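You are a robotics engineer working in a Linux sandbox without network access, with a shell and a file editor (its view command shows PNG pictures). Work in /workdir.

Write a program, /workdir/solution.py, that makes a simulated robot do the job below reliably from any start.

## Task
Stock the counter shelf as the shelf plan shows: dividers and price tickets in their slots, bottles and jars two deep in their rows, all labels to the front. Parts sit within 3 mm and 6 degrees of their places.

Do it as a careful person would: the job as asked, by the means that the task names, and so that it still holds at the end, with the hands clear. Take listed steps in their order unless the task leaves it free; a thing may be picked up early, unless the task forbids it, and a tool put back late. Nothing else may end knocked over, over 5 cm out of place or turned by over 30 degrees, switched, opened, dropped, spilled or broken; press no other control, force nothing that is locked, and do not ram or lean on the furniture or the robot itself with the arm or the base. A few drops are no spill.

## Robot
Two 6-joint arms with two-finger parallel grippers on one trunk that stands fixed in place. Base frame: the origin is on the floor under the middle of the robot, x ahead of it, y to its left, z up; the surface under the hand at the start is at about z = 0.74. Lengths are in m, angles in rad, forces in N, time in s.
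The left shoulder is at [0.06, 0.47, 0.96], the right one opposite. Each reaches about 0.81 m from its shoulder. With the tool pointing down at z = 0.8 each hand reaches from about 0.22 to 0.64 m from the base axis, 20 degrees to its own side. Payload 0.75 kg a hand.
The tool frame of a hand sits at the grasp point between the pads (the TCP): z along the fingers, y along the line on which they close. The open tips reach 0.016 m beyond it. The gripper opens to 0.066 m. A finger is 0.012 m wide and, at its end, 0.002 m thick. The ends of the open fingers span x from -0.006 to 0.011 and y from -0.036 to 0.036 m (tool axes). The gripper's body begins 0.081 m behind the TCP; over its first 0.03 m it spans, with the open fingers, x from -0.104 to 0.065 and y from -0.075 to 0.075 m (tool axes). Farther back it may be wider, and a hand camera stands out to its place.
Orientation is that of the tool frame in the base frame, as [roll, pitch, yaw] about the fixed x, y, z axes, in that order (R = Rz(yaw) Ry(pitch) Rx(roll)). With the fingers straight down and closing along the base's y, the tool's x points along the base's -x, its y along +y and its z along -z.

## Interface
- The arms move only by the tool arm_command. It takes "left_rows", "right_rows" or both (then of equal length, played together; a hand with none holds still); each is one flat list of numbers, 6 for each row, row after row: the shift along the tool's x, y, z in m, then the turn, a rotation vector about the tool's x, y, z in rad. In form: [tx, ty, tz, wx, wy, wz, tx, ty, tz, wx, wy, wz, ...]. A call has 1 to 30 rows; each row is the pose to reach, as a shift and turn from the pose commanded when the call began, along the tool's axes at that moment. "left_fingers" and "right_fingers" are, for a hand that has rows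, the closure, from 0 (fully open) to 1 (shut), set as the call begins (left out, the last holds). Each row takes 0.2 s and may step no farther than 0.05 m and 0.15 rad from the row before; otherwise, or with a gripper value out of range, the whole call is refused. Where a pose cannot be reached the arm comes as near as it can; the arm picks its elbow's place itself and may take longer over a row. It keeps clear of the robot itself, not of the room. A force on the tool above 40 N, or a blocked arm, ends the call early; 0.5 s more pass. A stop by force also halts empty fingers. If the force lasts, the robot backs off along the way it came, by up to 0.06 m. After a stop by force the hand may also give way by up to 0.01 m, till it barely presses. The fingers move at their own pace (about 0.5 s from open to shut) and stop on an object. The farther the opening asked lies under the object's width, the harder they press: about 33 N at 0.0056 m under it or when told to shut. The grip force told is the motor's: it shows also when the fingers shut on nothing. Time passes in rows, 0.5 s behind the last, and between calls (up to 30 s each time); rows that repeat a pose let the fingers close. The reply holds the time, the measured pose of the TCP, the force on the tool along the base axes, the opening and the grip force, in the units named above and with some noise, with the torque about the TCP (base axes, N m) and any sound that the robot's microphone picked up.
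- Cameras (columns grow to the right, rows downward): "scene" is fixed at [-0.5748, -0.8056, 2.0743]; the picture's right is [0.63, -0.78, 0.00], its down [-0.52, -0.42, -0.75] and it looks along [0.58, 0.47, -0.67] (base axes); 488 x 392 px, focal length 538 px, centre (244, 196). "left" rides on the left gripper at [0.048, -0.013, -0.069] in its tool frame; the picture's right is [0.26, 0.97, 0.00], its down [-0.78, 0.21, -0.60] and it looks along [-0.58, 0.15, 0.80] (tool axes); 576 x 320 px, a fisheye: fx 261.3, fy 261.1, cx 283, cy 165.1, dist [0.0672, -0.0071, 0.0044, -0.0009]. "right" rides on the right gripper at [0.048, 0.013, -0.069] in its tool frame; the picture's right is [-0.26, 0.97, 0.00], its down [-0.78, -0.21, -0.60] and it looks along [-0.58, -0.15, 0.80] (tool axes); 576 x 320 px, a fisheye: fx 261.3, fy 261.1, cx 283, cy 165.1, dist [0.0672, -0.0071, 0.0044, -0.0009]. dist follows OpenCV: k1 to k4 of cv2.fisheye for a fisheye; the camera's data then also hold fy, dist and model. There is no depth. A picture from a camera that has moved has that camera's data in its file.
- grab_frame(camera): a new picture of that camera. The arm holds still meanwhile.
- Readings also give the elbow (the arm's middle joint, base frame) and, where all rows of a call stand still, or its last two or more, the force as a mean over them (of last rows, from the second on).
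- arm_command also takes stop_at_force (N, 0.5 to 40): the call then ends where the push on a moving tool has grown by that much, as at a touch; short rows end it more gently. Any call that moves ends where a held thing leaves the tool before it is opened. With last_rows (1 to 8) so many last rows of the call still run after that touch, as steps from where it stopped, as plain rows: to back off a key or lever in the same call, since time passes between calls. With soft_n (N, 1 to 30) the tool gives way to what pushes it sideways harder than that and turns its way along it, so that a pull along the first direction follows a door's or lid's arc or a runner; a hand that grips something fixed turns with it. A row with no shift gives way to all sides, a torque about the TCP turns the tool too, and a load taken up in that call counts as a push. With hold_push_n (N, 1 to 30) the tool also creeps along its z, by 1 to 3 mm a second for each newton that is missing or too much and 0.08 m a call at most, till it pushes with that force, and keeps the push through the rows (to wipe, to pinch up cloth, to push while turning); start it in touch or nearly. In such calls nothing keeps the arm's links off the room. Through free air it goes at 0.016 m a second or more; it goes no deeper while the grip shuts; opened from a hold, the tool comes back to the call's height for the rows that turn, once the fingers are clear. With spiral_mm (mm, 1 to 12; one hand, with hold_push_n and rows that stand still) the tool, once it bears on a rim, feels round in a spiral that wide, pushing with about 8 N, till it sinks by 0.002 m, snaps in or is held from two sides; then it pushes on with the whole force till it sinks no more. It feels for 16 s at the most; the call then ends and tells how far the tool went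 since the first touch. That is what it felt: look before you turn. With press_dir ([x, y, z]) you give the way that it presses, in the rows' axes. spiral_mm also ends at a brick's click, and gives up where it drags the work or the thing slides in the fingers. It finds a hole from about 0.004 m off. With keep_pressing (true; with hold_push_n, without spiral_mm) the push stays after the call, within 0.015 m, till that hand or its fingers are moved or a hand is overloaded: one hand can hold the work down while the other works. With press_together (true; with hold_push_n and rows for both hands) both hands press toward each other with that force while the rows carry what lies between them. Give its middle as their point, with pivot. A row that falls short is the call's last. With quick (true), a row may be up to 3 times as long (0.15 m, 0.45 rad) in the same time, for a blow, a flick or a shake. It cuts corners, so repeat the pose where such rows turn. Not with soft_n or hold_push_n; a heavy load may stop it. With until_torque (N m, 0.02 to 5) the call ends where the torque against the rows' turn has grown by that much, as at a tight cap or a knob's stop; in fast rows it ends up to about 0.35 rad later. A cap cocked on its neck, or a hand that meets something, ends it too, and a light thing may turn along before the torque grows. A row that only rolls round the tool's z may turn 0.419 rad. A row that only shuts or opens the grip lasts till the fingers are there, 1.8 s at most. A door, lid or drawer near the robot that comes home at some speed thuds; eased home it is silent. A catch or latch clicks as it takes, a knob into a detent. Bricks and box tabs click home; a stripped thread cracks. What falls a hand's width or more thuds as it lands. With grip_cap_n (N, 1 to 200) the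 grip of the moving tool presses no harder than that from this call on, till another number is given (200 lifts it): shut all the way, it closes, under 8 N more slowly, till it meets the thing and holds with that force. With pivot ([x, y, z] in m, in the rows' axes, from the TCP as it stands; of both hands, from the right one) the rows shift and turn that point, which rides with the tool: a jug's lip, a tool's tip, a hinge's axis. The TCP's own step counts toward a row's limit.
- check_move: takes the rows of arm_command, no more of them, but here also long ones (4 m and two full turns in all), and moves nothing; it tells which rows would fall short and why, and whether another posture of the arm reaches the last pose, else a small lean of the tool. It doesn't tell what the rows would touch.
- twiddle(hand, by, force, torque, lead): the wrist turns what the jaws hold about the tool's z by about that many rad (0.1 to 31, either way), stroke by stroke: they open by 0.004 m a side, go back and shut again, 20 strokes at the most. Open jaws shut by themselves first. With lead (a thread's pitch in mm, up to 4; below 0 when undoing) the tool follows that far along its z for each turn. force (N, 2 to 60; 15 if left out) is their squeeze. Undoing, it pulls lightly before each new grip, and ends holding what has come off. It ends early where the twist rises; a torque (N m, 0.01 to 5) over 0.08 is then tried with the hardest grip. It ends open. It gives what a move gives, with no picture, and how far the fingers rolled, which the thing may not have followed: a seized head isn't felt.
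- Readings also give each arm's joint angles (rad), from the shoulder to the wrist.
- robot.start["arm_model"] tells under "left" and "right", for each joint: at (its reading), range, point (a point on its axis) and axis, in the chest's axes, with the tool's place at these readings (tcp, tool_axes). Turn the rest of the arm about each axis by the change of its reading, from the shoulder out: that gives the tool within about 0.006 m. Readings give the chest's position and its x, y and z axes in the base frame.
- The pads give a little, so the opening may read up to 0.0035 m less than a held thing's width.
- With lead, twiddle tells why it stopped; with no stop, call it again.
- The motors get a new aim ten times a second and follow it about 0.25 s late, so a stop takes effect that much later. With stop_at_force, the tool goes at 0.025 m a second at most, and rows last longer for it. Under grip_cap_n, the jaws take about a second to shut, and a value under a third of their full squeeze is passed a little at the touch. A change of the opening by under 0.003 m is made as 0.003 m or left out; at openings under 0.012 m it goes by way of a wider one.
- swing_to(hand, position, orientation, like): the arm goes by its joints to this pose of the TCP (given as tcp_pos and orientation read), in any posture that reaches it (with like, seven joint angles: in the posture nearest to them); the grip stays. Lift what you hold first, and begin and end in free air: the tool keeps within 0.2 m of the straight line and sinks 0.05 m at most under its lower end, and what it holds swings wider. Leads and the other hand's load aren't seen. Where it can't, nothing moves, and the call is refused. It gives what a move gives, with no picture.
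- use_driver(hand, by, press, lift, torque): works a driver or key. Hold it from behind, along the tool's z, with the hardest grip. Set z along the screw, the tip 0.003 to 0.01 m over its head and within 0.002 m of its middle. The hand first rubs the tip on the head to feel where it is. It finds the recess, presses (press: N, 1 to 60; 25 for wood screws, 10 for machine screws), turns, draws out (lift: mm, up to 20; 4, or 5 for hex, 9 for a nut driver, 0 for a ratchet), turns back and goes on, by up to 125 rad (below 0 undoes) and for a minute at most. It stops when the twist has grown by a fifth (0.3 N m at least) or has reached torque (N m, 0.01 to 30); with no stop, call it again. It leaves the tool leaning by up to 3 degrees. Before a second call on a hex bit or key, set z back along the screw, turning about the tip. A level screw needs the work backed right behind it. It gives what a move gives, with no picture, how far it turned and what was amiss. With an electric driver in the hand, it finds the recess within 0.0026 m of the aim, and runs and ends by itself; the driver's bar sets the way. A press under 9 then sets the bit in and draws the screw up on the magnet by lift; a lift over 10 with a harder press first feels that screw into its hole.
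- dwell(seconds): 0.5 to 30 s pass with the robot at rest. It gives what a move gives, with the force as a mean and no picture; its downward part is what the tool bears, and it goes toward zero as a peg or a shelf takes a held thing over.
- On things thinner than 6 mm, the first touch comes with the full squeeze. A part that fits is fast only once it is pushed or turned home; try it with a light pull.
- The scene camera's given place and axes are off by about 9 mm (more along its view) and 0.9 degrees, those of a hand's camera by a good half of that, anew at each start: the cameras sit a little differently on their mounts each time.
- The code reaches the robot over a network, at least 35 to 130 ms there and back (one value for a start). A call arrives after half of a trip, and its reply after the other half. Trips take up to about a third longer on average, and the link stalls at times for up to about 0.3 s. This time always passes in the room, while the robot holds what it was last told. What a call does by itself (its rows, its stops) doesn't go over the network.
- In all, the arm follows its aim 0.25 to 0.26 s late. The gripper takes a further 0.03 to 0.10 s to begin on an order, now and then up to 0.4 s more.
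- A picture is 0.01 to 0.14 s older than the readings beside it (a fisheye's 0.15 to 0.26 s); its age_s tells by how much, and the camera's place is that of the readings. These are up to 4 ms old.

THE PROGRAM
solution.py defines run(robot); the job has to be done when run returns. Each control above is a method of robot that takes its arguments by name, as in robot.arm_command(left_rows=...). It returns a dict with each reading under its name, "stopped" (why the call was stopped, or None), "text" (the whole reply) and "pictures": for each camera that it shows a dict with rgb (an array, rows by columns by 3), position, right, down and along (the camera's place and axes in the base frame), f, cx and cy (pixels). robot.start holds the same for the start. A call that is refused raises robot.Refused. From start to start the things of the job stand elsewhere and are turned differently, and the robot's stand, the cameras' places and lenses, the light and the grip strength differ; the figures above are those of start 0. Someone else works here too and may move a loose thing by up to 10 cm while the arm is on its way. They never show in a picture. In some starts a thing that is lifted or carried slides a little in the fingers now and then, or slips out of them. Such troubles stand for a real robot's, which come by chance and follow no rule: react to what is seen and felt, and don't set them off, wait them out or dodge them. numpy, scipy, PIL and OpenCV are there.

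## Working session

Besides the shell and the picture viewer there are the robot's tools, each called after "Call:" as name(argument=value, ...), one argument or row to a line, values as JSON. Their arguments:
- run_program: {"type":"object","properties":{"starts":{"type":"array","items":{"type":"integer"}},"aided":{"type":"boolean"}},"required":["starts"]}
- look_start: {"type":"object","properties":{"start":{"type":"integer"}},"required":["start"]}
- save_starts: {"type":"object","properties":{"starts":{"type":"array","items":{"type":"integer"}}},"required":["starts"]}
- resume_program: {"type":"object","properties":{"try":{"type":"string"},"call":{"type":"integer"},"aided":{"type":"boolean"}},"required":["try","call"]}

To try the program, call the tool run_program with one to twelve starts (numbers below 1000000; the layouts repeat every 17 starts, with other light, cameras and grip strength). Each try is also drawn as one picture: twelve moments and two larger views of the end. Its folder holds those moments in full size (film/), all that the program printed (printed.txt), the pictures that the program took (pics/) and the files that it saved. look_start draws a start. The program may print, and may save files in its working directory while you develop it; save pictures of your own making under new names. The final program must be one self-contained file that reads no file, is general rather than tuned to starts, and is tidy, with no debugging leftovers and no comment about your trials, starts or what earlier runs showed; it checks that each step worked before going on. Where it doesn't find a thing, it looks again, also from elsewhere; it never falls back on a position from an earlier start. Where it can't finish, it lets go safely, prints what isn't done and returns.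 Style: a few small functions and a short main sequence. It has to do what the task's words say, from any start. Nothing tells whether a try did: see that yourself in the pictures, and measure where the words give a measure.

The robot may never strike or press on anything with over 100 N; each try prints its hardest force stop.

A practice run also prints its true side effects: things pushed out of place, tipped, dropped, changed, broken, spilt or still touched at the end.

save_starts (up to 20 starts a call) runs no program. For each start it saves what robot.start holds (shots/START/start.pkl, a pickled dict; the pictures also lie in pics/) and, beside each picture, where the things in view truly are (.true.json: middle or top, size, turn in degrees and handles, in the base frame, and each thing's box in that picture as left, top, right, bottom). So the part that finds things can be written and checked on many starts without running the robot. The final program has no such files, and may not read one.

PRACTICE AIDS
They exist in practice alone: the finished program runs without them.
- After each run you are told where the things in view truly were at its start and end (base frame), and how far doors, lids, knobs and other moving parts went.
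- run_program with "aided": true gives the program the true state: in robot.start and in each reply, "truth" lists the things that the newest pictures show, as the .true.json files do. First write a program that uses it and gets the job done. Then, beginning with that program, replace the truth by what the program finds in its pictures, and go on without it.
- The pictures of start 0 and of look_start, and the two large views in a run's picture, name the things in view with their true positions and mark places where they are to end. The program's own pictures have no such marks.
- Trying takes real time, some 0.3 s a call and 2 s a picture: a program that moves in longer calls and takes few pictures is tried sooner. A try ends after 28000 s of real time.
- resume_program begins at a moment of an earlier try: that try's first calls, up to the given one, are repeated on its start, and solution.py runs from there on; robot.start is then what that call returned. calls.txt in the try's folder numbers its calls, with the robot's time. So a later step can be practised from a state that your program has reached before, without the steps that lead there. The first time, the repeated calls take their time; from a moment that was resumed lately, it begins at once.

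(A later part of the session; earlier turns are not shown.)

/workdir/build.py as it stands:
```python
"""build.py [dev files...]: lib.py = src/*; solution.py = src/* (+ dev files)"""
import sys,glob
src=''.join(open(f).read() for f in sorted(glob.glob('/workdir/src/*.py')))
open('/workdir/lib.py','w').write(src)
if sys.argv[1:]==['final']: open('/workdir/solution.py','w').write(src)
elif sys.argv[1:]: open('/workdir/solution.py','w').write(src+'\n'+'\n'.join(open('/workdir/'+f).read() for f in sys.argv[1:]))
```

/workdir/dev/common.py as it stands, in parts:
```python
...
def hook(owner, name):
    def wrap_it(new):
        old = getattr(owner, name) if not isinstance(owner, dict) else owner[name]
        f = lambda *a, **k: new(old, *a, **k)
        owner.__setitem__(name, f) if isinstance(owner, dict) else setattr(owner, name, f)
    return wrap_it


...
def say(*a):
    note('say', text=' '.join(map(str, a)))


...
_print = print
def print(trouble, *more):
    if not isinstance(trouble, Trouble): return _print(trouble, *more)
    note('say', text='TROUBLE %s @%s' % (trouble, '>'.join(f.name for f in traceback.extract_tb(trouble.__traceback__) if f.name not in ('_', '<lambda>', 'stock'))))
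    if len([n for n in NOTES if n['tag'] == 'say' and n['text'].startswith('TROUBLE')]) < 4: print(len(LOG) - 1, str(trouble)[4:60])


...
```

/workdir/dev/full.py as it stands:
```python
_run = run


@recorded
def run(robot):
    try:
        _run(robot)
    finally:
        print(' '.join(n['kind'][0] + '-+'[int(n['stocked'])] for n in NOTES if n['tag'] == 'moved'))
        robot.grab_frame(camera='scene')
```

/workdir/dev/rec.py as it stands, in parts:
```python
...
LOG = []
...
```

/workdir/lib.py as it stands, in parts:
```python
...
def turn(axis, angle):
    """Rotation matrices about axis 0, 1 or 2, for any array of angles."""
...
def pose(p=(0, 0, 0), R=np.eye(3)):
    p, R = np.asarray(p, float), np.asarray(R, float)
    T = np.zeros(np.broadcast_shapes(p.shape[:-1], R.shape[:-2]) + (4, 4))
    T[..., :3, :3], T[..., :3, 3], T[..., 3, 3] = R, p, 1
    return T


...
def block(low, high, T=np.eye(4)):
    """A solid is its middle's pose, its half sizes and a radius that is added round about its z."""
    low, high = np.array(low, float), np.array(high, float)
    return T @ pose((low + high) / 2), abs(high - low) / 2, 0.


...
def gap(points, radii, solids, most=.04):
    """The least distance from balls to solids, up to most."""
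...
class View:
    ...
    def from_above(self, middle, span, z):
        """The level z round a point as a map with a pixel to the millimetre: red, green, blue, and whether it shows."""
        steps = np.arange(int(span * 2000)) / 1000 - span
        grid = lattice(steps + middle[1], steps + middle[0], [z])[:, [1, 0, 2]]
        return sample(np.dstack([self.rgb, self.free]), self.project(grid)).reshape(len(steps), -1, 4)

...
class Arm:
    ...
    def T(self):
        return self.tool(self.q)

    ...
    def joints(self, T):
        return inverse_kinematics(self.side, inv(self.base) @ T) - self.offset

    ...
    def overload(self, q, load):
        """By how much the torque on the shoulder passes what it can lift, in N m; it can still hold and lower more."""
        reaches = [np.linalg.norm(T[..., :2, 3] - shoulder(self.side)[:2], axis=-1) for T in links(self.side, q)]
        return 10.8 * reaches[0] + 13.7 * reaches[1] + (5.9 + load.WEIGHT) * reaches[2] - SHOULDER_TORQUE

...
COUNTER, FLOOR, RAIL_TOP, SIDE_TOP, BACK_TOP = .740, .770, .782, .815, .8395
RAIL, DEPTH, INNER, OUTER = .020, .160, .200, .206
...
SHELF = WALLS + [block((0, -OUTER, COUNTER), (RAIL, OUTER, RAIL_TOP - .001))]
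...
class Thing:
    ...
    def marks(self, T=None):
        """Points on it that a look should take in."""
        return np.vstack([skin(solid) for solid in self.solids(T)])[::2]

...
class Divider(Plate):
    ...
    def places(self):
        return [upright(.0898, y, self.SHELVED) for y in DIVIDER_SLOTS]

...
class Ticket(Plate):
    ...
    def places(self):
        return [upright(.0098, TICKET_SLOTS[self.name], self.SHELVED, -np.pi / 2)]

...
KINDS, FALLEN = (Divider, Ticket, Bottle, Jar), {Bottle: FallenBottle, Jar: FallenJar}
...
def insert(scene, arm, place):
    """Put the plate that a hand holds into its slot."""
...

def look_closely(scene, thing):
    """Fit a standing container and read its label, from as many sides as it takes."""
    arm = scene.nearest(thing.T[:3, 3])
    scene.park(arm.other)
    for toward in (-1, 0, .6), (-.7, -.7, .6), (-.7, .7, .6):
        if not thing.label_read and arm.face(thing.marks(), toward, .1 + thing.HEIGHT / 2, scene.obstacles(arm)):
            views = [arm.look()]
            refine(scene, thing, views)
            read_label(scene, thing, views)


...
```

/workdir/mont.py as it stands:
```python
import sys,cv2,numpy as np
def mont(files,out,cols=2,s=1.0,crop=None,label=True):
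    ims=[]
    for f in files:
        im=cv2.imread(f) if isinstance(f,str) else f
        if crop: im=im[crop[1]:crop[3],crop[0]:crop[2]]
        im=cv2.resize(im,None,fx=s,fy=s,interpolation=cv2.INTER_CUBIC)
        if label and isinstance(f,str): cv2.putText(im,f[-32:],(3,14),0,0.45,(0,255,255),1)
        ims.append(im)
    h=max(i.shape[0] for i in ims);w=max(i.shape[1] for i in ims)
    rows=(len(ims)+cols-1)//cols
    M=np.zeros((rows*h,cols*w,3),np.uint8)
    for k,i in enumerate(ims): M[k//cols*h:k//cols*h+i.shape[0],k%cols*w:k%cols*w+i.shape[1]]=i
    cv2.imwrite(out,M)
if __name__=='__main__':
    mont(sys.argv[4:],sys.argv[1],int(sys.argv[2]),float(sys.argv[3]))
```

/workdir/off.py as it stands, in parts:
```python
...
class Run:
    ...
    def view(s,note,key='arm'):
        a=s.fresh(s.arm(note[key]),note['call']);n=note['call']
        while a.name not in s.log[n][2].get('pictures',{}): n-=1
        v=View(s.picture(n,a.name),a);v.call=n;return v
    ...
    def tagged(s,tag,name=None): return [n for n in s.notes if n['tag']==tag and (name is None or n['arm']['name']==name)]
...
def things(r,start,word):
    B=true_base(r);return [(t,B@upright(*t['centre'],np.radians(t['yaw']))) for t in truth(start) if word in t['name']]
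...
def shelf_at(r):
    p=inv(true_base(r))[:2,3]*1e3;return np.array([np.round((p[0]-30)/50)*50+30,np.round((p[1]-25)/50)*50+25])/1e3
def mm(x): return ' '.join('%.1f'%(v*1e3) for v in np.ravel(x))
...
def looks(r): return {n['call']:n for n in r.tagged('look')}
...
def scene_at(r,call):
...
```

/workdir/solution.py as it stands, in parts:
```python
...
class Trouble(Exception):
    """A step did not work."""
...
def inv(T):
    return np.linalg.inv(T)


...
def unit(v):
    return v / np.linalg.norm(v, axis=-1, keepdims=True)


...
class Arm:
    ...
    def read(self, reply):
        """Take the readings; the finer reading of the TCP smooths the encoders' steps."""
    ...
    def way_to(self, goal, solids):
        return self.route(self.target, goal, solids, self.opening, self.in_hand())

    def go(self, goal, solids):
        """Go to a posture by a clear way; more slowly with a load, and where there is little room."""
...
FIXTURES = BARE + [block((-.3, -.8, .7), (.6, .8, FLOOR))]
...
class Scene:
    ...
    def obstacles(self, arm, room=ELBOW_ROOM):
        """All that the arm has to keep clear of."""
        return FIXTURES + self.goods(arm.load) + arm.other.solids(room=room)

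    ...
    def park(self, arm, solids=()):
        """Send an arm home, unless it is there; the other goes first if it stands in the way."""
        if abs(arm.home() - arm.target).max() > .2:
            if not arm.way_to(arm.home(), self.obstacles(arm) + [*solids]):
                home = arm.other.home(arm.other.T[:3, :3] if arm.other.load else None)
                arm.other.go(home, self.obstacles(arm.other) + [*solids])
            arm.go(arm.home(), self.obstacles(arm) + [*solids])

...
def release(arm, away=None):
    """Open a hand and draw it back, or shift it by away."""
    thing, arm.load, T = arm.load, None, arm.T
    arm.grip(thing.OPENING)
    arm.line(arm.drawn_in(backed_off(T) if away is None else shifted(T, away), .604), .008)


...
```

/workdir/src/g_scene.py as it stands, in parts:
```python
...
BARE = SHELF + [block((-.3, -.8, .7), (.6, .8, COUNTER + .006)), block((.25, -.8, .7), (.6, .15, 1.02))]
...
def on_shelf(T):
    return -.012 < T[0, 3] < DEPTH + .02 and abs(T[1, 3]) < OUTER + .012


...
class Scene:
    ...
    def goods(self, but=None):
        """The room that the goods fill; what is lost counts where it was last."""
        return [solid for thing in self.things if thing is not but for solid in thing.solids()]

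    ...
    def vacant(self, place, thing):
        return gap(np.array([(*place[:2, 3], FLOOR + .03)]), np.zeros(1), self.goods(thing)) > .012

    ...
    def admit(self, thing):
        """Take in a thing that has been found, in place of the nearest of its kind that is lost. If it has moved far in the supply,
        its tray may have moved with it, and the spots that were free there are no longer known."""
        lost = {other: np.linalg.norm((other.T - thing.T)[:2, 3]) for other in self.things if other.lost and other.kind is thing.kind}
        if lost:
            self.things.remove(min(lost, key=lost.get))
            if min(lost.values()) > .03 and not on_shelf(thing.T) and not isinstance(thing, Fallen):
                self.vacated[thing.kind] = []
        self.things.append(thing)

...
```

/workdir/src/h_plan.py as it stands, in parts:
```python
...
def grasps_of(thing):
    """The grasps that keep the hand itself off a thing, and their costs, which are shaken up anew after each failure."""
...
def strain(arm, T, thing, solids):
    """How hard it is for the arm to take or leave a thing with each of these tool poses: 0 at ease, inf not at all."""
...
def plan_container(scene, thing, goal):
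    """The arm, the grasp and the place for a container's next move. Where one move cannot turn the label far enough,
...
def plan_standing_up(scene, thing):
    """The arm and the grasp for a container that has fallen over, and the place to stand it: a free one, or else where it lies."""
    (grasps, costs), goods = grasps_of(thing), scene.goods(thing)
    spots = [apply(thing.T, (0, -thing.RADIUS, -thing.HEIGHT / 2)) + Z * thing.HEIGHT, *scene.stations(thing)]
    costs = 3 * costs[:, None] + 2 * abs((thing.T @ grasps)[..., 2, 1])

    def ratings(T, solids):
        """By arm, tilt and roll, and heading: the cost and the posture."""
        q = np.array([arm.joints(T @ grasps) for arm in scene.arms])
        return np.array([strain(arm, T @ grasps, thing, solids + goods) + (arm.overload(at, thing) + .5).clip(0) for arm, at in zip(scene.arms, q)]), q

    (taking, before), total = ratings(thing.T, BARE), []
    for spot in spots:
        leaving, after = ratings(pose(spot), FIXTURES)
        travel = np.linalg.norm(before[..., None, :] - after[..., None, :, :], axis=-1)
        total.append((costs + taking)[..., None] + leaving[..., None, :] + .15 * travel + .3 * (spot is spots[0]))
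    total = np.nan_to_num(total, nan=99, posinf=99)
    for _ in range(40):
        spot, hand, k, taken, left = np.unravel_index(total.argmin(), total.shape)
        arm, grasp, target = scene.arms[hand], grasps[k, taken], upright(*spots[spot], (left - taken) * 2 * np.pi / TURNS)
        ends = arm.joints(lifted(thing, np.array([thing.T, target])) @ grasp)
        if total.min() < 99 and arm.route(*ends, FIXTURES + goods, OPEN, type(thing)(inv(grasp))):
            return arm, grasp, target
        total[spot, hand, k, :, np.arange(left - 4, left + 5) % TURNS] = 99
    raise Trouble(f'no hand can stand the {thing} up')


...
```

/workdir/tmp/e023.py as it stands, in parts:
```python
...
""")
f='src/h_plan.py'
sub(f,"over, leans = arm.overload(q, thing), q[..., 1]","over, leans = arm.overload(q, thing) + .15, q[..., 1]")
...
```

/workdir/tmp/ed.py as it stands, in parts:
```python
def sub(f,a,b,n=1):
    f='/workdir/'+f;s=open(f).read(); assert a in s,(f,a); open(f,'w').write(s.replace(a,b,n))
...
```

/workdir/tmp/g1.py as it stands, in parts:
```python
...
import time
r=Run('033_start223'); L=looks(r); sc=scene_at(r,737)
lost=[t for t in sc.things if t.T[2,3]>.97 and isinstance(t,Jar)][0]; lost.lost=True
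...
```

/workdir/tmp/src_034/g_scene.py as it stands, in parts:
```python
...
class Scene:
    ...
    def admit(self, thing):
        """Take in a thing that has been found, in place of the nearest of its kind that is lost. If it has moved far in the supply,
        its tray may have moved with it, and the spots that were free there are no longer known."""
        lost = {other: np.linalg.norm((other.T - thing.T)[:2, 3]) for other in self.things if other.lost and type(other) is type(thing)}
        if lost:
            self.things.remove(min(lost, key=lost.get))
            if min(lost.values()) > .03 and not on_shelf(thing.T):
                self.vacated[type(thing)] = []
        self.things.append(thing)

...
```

View /workdir/tmp/a.png

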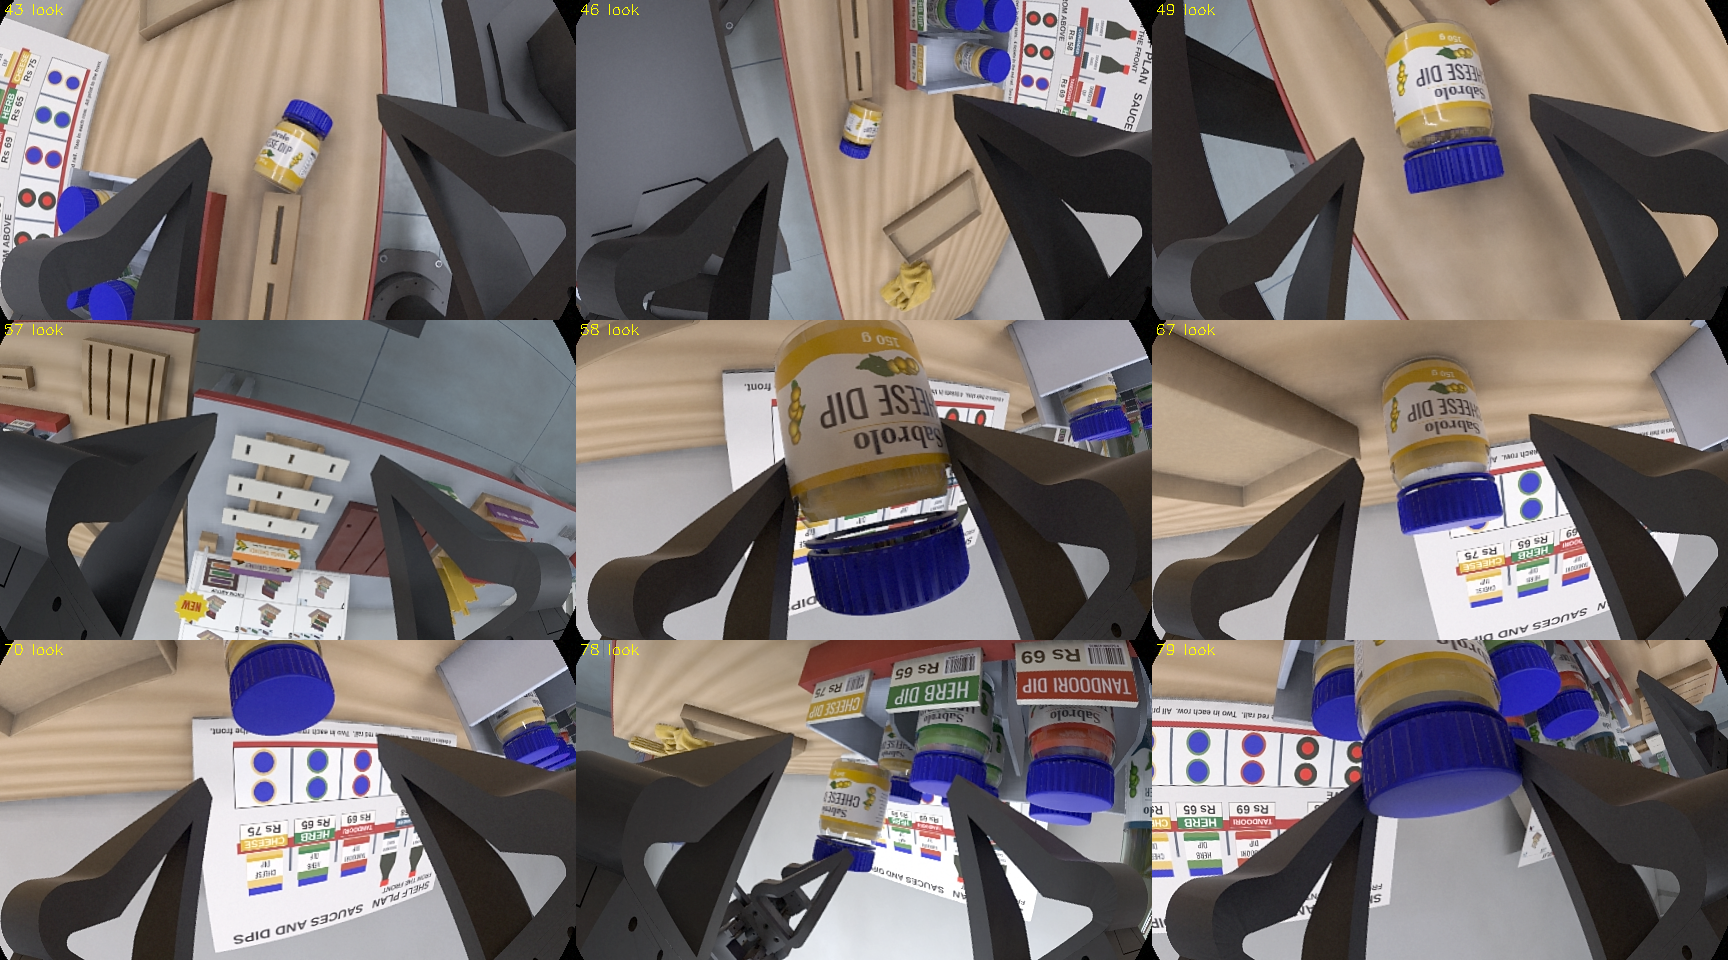

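```bash
cd /workdir && python3 - <<'E'
from off import *
r=Run('033_start223')
print([(m['call'],m['name'][:3],mm(m['T'][:3,3])) for m in r.tagged('move') if m['kind']=='Jar'])
print([(n['call'],n['text'][:70]) for n in r.tagged('say') if 'TROUBLE' in n['text']])
L=r.tagged('look','right'); ims=[]
sel=[n for n in L if n['call']>500 and n['why'] in('look_closely','take','survey')][:40]
print([(n['call'],n['why'][:4]) for n in sel if n['call']<760])
first=[n for n in L if n['why']=='survey'][-0:]
pick=[n for n in L if n['why']=='survey' and n['call']<120][-1:]+[n for n in sel if n['why']=='look_closely']+[looks(r)[750]]
for n in pick[:8]:
    v=r.view(n); m=v.from_above(np.array([.05,-.45]),.2,.745); im=(m[...,2::-1]*np.where(m[...,3:]>.5,1,.3)).clip(0,255).astype(np.uint8).copy()
    cv2.circle(im,(int((.1626-.05+.2)*1000),int((-.392+.45+.2)*1000)),27,(0,255,0),1); cv2.putText(im,str(n['call']),(3,14),0,.5,(0,255,255),1); ims.append(im)
mont(ims,'tmp/a.png',4)
E
```

```text
[(586, 'her', '-24.5 -357.3 831.6'), (612, 'tan', '-1.9 -438.4 831.5'), (636, 'che', '57.4 -334.5 832.0'), (661, 'her', '80.2 -415.7 831.6'), (688, 'tan', '140.0 -311.4 831.7'), (717, 'che', '162.3 -392.7 831.7')]
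[(729, 'TROUBLE the right arm has stopped: stopped in row 17 (right hand): the')]
[(589, 'look'), (592, 'take'), (616, 'look'), (619, 'take'), (639, 'look'), (642, 'take'), (664, 'look'), (668, 'take'), (692, 'look'), (695, 'take'), (720, 'look'), (723, 'take'), (737, 'surv'), (739, 'surv'), (741, 'surv'), (744, 'surv'), (746, 'surv'), (748, 'surv'), (750, 'surv'), (752, 'surv'), (755, 'surv'), (757, 'surv'), (759, 'surv')]
```

View /workdir/tmp/a.png

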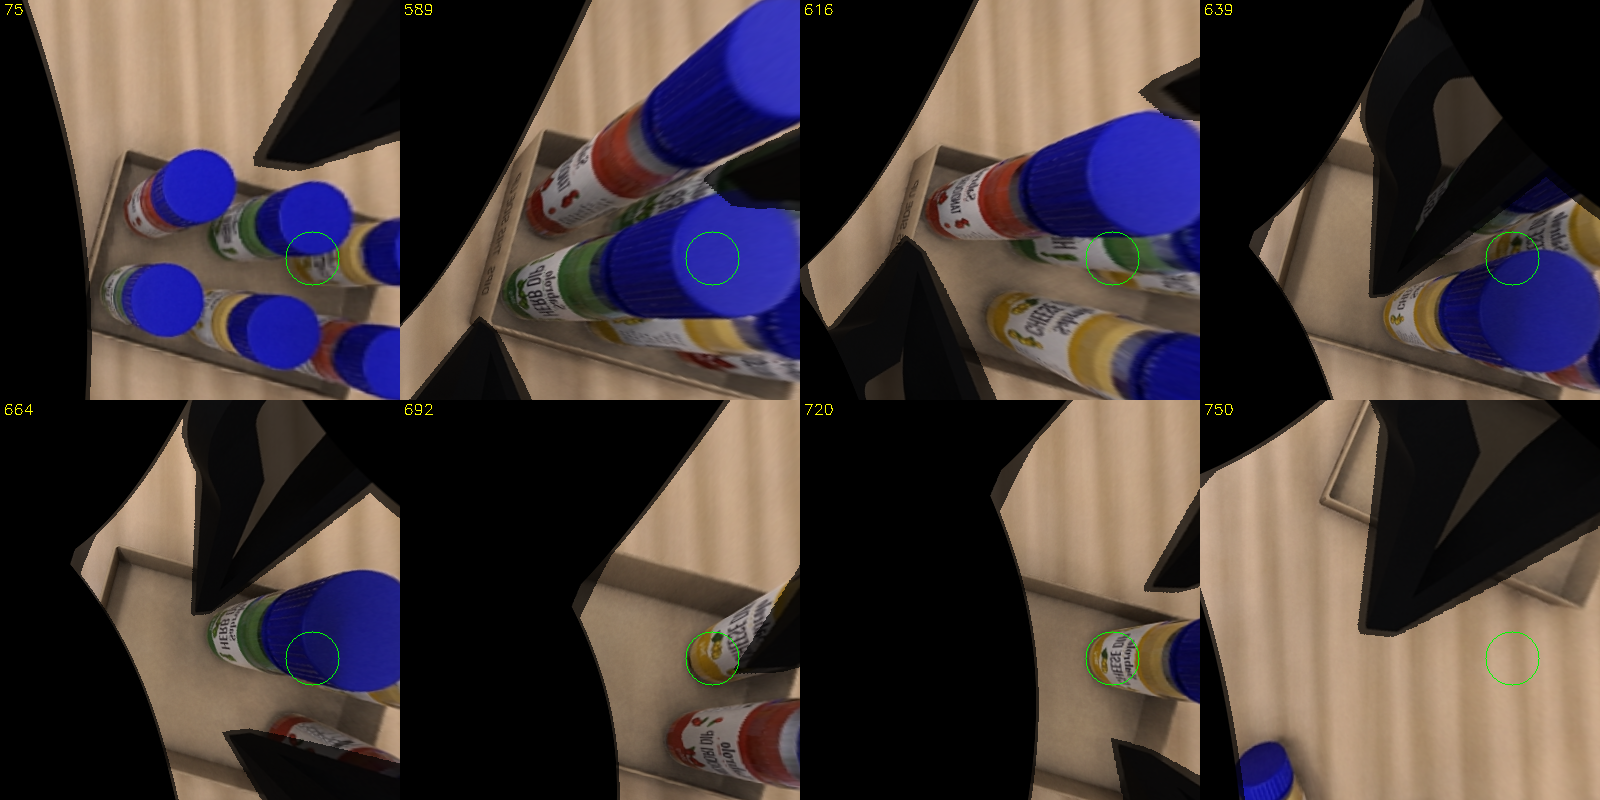

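```bash
cd /workdir && python3 - <<'E'
import sys; sys.path.insert(0,'tmp')
from ed import *
sub('src/g_scene.py'," and not on_shelf(thing.T) and not isinstance(thing, Fallen):"," and not on_shelf(thing.T):")
sub('src/h_plan.py'," + .3 * (spot is spots[0]))",")")
sub('src/h_plan.py',"and the place to stand it: a free one, or else where it lies.","and the place to stand it: where it lies, or on the shelf.")
E
python3 build.py; cat > tmp/g2.py <<'E'
import sys; sys.path.insert(0,'.')
from off import *
import collections
rng=np.random.default_rng(int(sys.argv[1])); C=collections.Counter()
for run in sys.argv[2:]:
    r=Run(run)
    for kind in Bottle,Jar:
        ms=[m for m in r.tagged('move') if m['kind']==kind.__name__ and not on_shelf(m['T'])]
        n=0
        while n<12:
            m=ms[rng.integers(len(ms))]; sc=scene_at(r,m['call']); old=min((t for t in sc.things if isinstance(t,kind)),key=lambda t:np.linalg.norm((t.T-m['T'])[:3,3])); sc.things.remove(old)
            s=1 if kind is Bottle else -1; yaw=rng.uniform(0,2*np.pi)
            p=np.r_[rng.uniform(-.14,.2),s*rng.uniform(0,.45),COUNTER+kind.RADIUS]
            t=FALLEN[kind](pose(p,turn(2,yaw)@turn(0,np.pi/2))@pose(Z*kind.HEIGHT/2),old.name)
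            if gap(t.marks(),np.zeros(len(t.marks())),sc.goods()+SHELF+[block((0,-OUTER,.7),(DEPTH,OUTER,.9))])<.004: continue
            sc.things.append(t); n+=1
            g,_=grasps_of(t); take=min(strain(a,t.T@g,t,BARE+sc.goods(t)).min() for a in sc.arms)
            try:
                arm,grasp,target=plan_standing_up(sc,t); res='shelf' if on_shelf(target) else 'own'
                u=kind(target,old.name); sc.things[-1]=u
                try: plan_container(sc,u,[q for q in u.places() if sc.vacant(q,u)][0])
                except Trouble: res+=' no onward'
                if arm.overload(arm.joints(t.T@grasp),t)>0: res+=' overload'
            except Trouble: res='cannot take' if take==np.inf else 'cannot stand'
            C[kind.__name__,res]+=1
            if 'cannot' in res: print(kind.__name__,res,(p[:2]+shelf_at(r)).round(2),'cap toward',t.T[:2,2].round(1))
print(sorted(C.items()))
E
export OMP_NUM_THREADS=1 OPENBLAS_NUM_THREADS=1; (timeout 550 python3 tmp/g2.py 0 033_start223 033_start211 > tmp/o1.txt 2>&1 & timeout 550 python3 tmp/g2.py 1 033_start232 033_start242 > tmp/o2.txt 2>&1; wait); cat tmp/o1.txt tmp/o2.txt
```

```text
Bottle cannot stand [0.6  0.15] cap toward [-0.9 -0.4]
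Bottle cannot stand [0.61 0.24] cap toward [-0.3  1. ]
Bottle cannot take [0.58 0.12] cap toward [ 0.9 -0.5]
Bottle cannot stand [0.59 0.3 ] cap toward [0.1 1. ]
Jar cannot stand [ 0.33 -0.25] cap toward [ 1.  -0.2]
Bottle cannot take [0.67 0.18] cap toward [ 0.5 -0.8]
Jar cannot stand [ 0.67 -0.51] cap toward [0.5 0.9]
Jar cannot stand [ 0.4  -0.25] cap toward [0.8 0.6]
[(('Bottle', 'cannot stand'), 3), (('Bottle', 'cannot take'), 2), (('Bottle', 'own'), 3), (('Bottle', 'shelf'), 14), (('Bottle', 'shelf overload'), 2), (('Jar', 'cannot stand'), 3), (('Jar', 'own'), 17), (('Jar', 'shelf'), 4)]
Bottle cannot take [0.72 0.46] cap toward [0.1 1. ]
Bottle cannot stand [0.65 0.3 ] cap toward [-0.7  0.7]
Jar cannot stand [ 0.5  -0.29] cap toward [0.7 0.7]
Jar cannot stand [ 0.39 -0.09] cap toward [0.6 0.8]
Jar cannot stand [ 0.52 -0.4 ] cap toward [0.9 0.4]
Bottle cannot stand [0.38 0.04] cap toward [ 0.1 -1. ]
Jar cannot stand [ 0.44 -0.5 ] cap toward [1.  0.1]
[(('Bottle', 'cannot stand'), 2), (('Bottle', 'cannot take'), 1), (('Bottle', 'own'), 10), (('Bottle', 'own overload'), 4), (('Bottle', 'shelf'), 7), (('Jar', 'cannot stand'), 4), (('Jar', 'own'), 17), (('Jar', 'own overload'), 1), (('Jar', 'shelf'), 2)]
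```

```bash
cd /workdir && cat > dev/topple.py <<'E'


TOPPLE = {}


@hook(globals(), 'set_down')
def _(old, scene, arm, place):
    "test set-up: once per kind, lay the load over on the counter instead of setting it down"
    thing = arm.load
    if not TOPPLE:
        rng = TOPPLE['rng'] = np.random.default_rng(int(abs(scene.arms[0].offset).sum() * 1e7))
        TOPPLE.update({Bottle: rng.integers(0, 5), Jar: rng.integers(0, 6)})
    rng = TOPPLE['rng']
    if not isinstance(thing, Fallen):
        TOPPLE[thing.kind] -= 1
    if TOPPLE[thing.kind] != -1 or isinstance(thing, Fallen):
        return old(scene, arm, place)
    solids, shelf = FIXTURES + scene.goods(thing), SHELF + [block((0, -OUTER, .7), (DEPTH, OUTER, .9))]
    scene.park(arm.other)
    for _ in range(1500):
        foot = np.r_[rng.uniform(-.12, .15), arm.side * rng.uniform(.1, .45), .795 if thing.kind is Jar else .785]
        R0 = turn(2, rng.uniform(-1.2, 1.2)) @ thing.T[:3, :3]
        across = unit((R0 @ inv(arm.hold)[:3, 1]) * (1, 1, 0)) * rng.choice([-1, 1])
        lean = lambda a: pose(foot, Rotation.from_rotvec(np.cross(Z, across) * a).as_matrix() @ R0) @ pose(Z * thing.HEIGHT)
        T, flat = lean(.9 if thing.kind is Jar else .4), thing.marks(lean(np.pi / 2))
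        if gap(flat, np.zeros(len(flat)), scene.goods(thing) + shelf) < .025 or flat[:, 0].min() + scene.arms[0].base[0, 3] * -1 < .3:
            continue
        tool = T @ inv(arm.hold)
        if strain(arm, tool[None], thing, solids)[0] < 1 and arm.overload(arm.joints(tool), thing) < -.2 and arm.way_to(arm.joints(tool), scene.obstacles(arm)):
            arm.go(arm.joints(tool), scene.obstacles(arm))
            say('TOPPLE', thing, mm(foot), mm(across / 10)); _print('laid', str(thing), len(LOG) - 1)
            release(arm)
            raise Trouble('the test has laid it over')
    TOPPLE[thing.kind] += 1
    return old(scene, arm, place)
E
python3 build.py dev/rec.py dev/common.py dev/topple.py dev/full.py && python3 -c "import ast;ast.parse(open('solution.py').read())"
```

```text
(no output)
```

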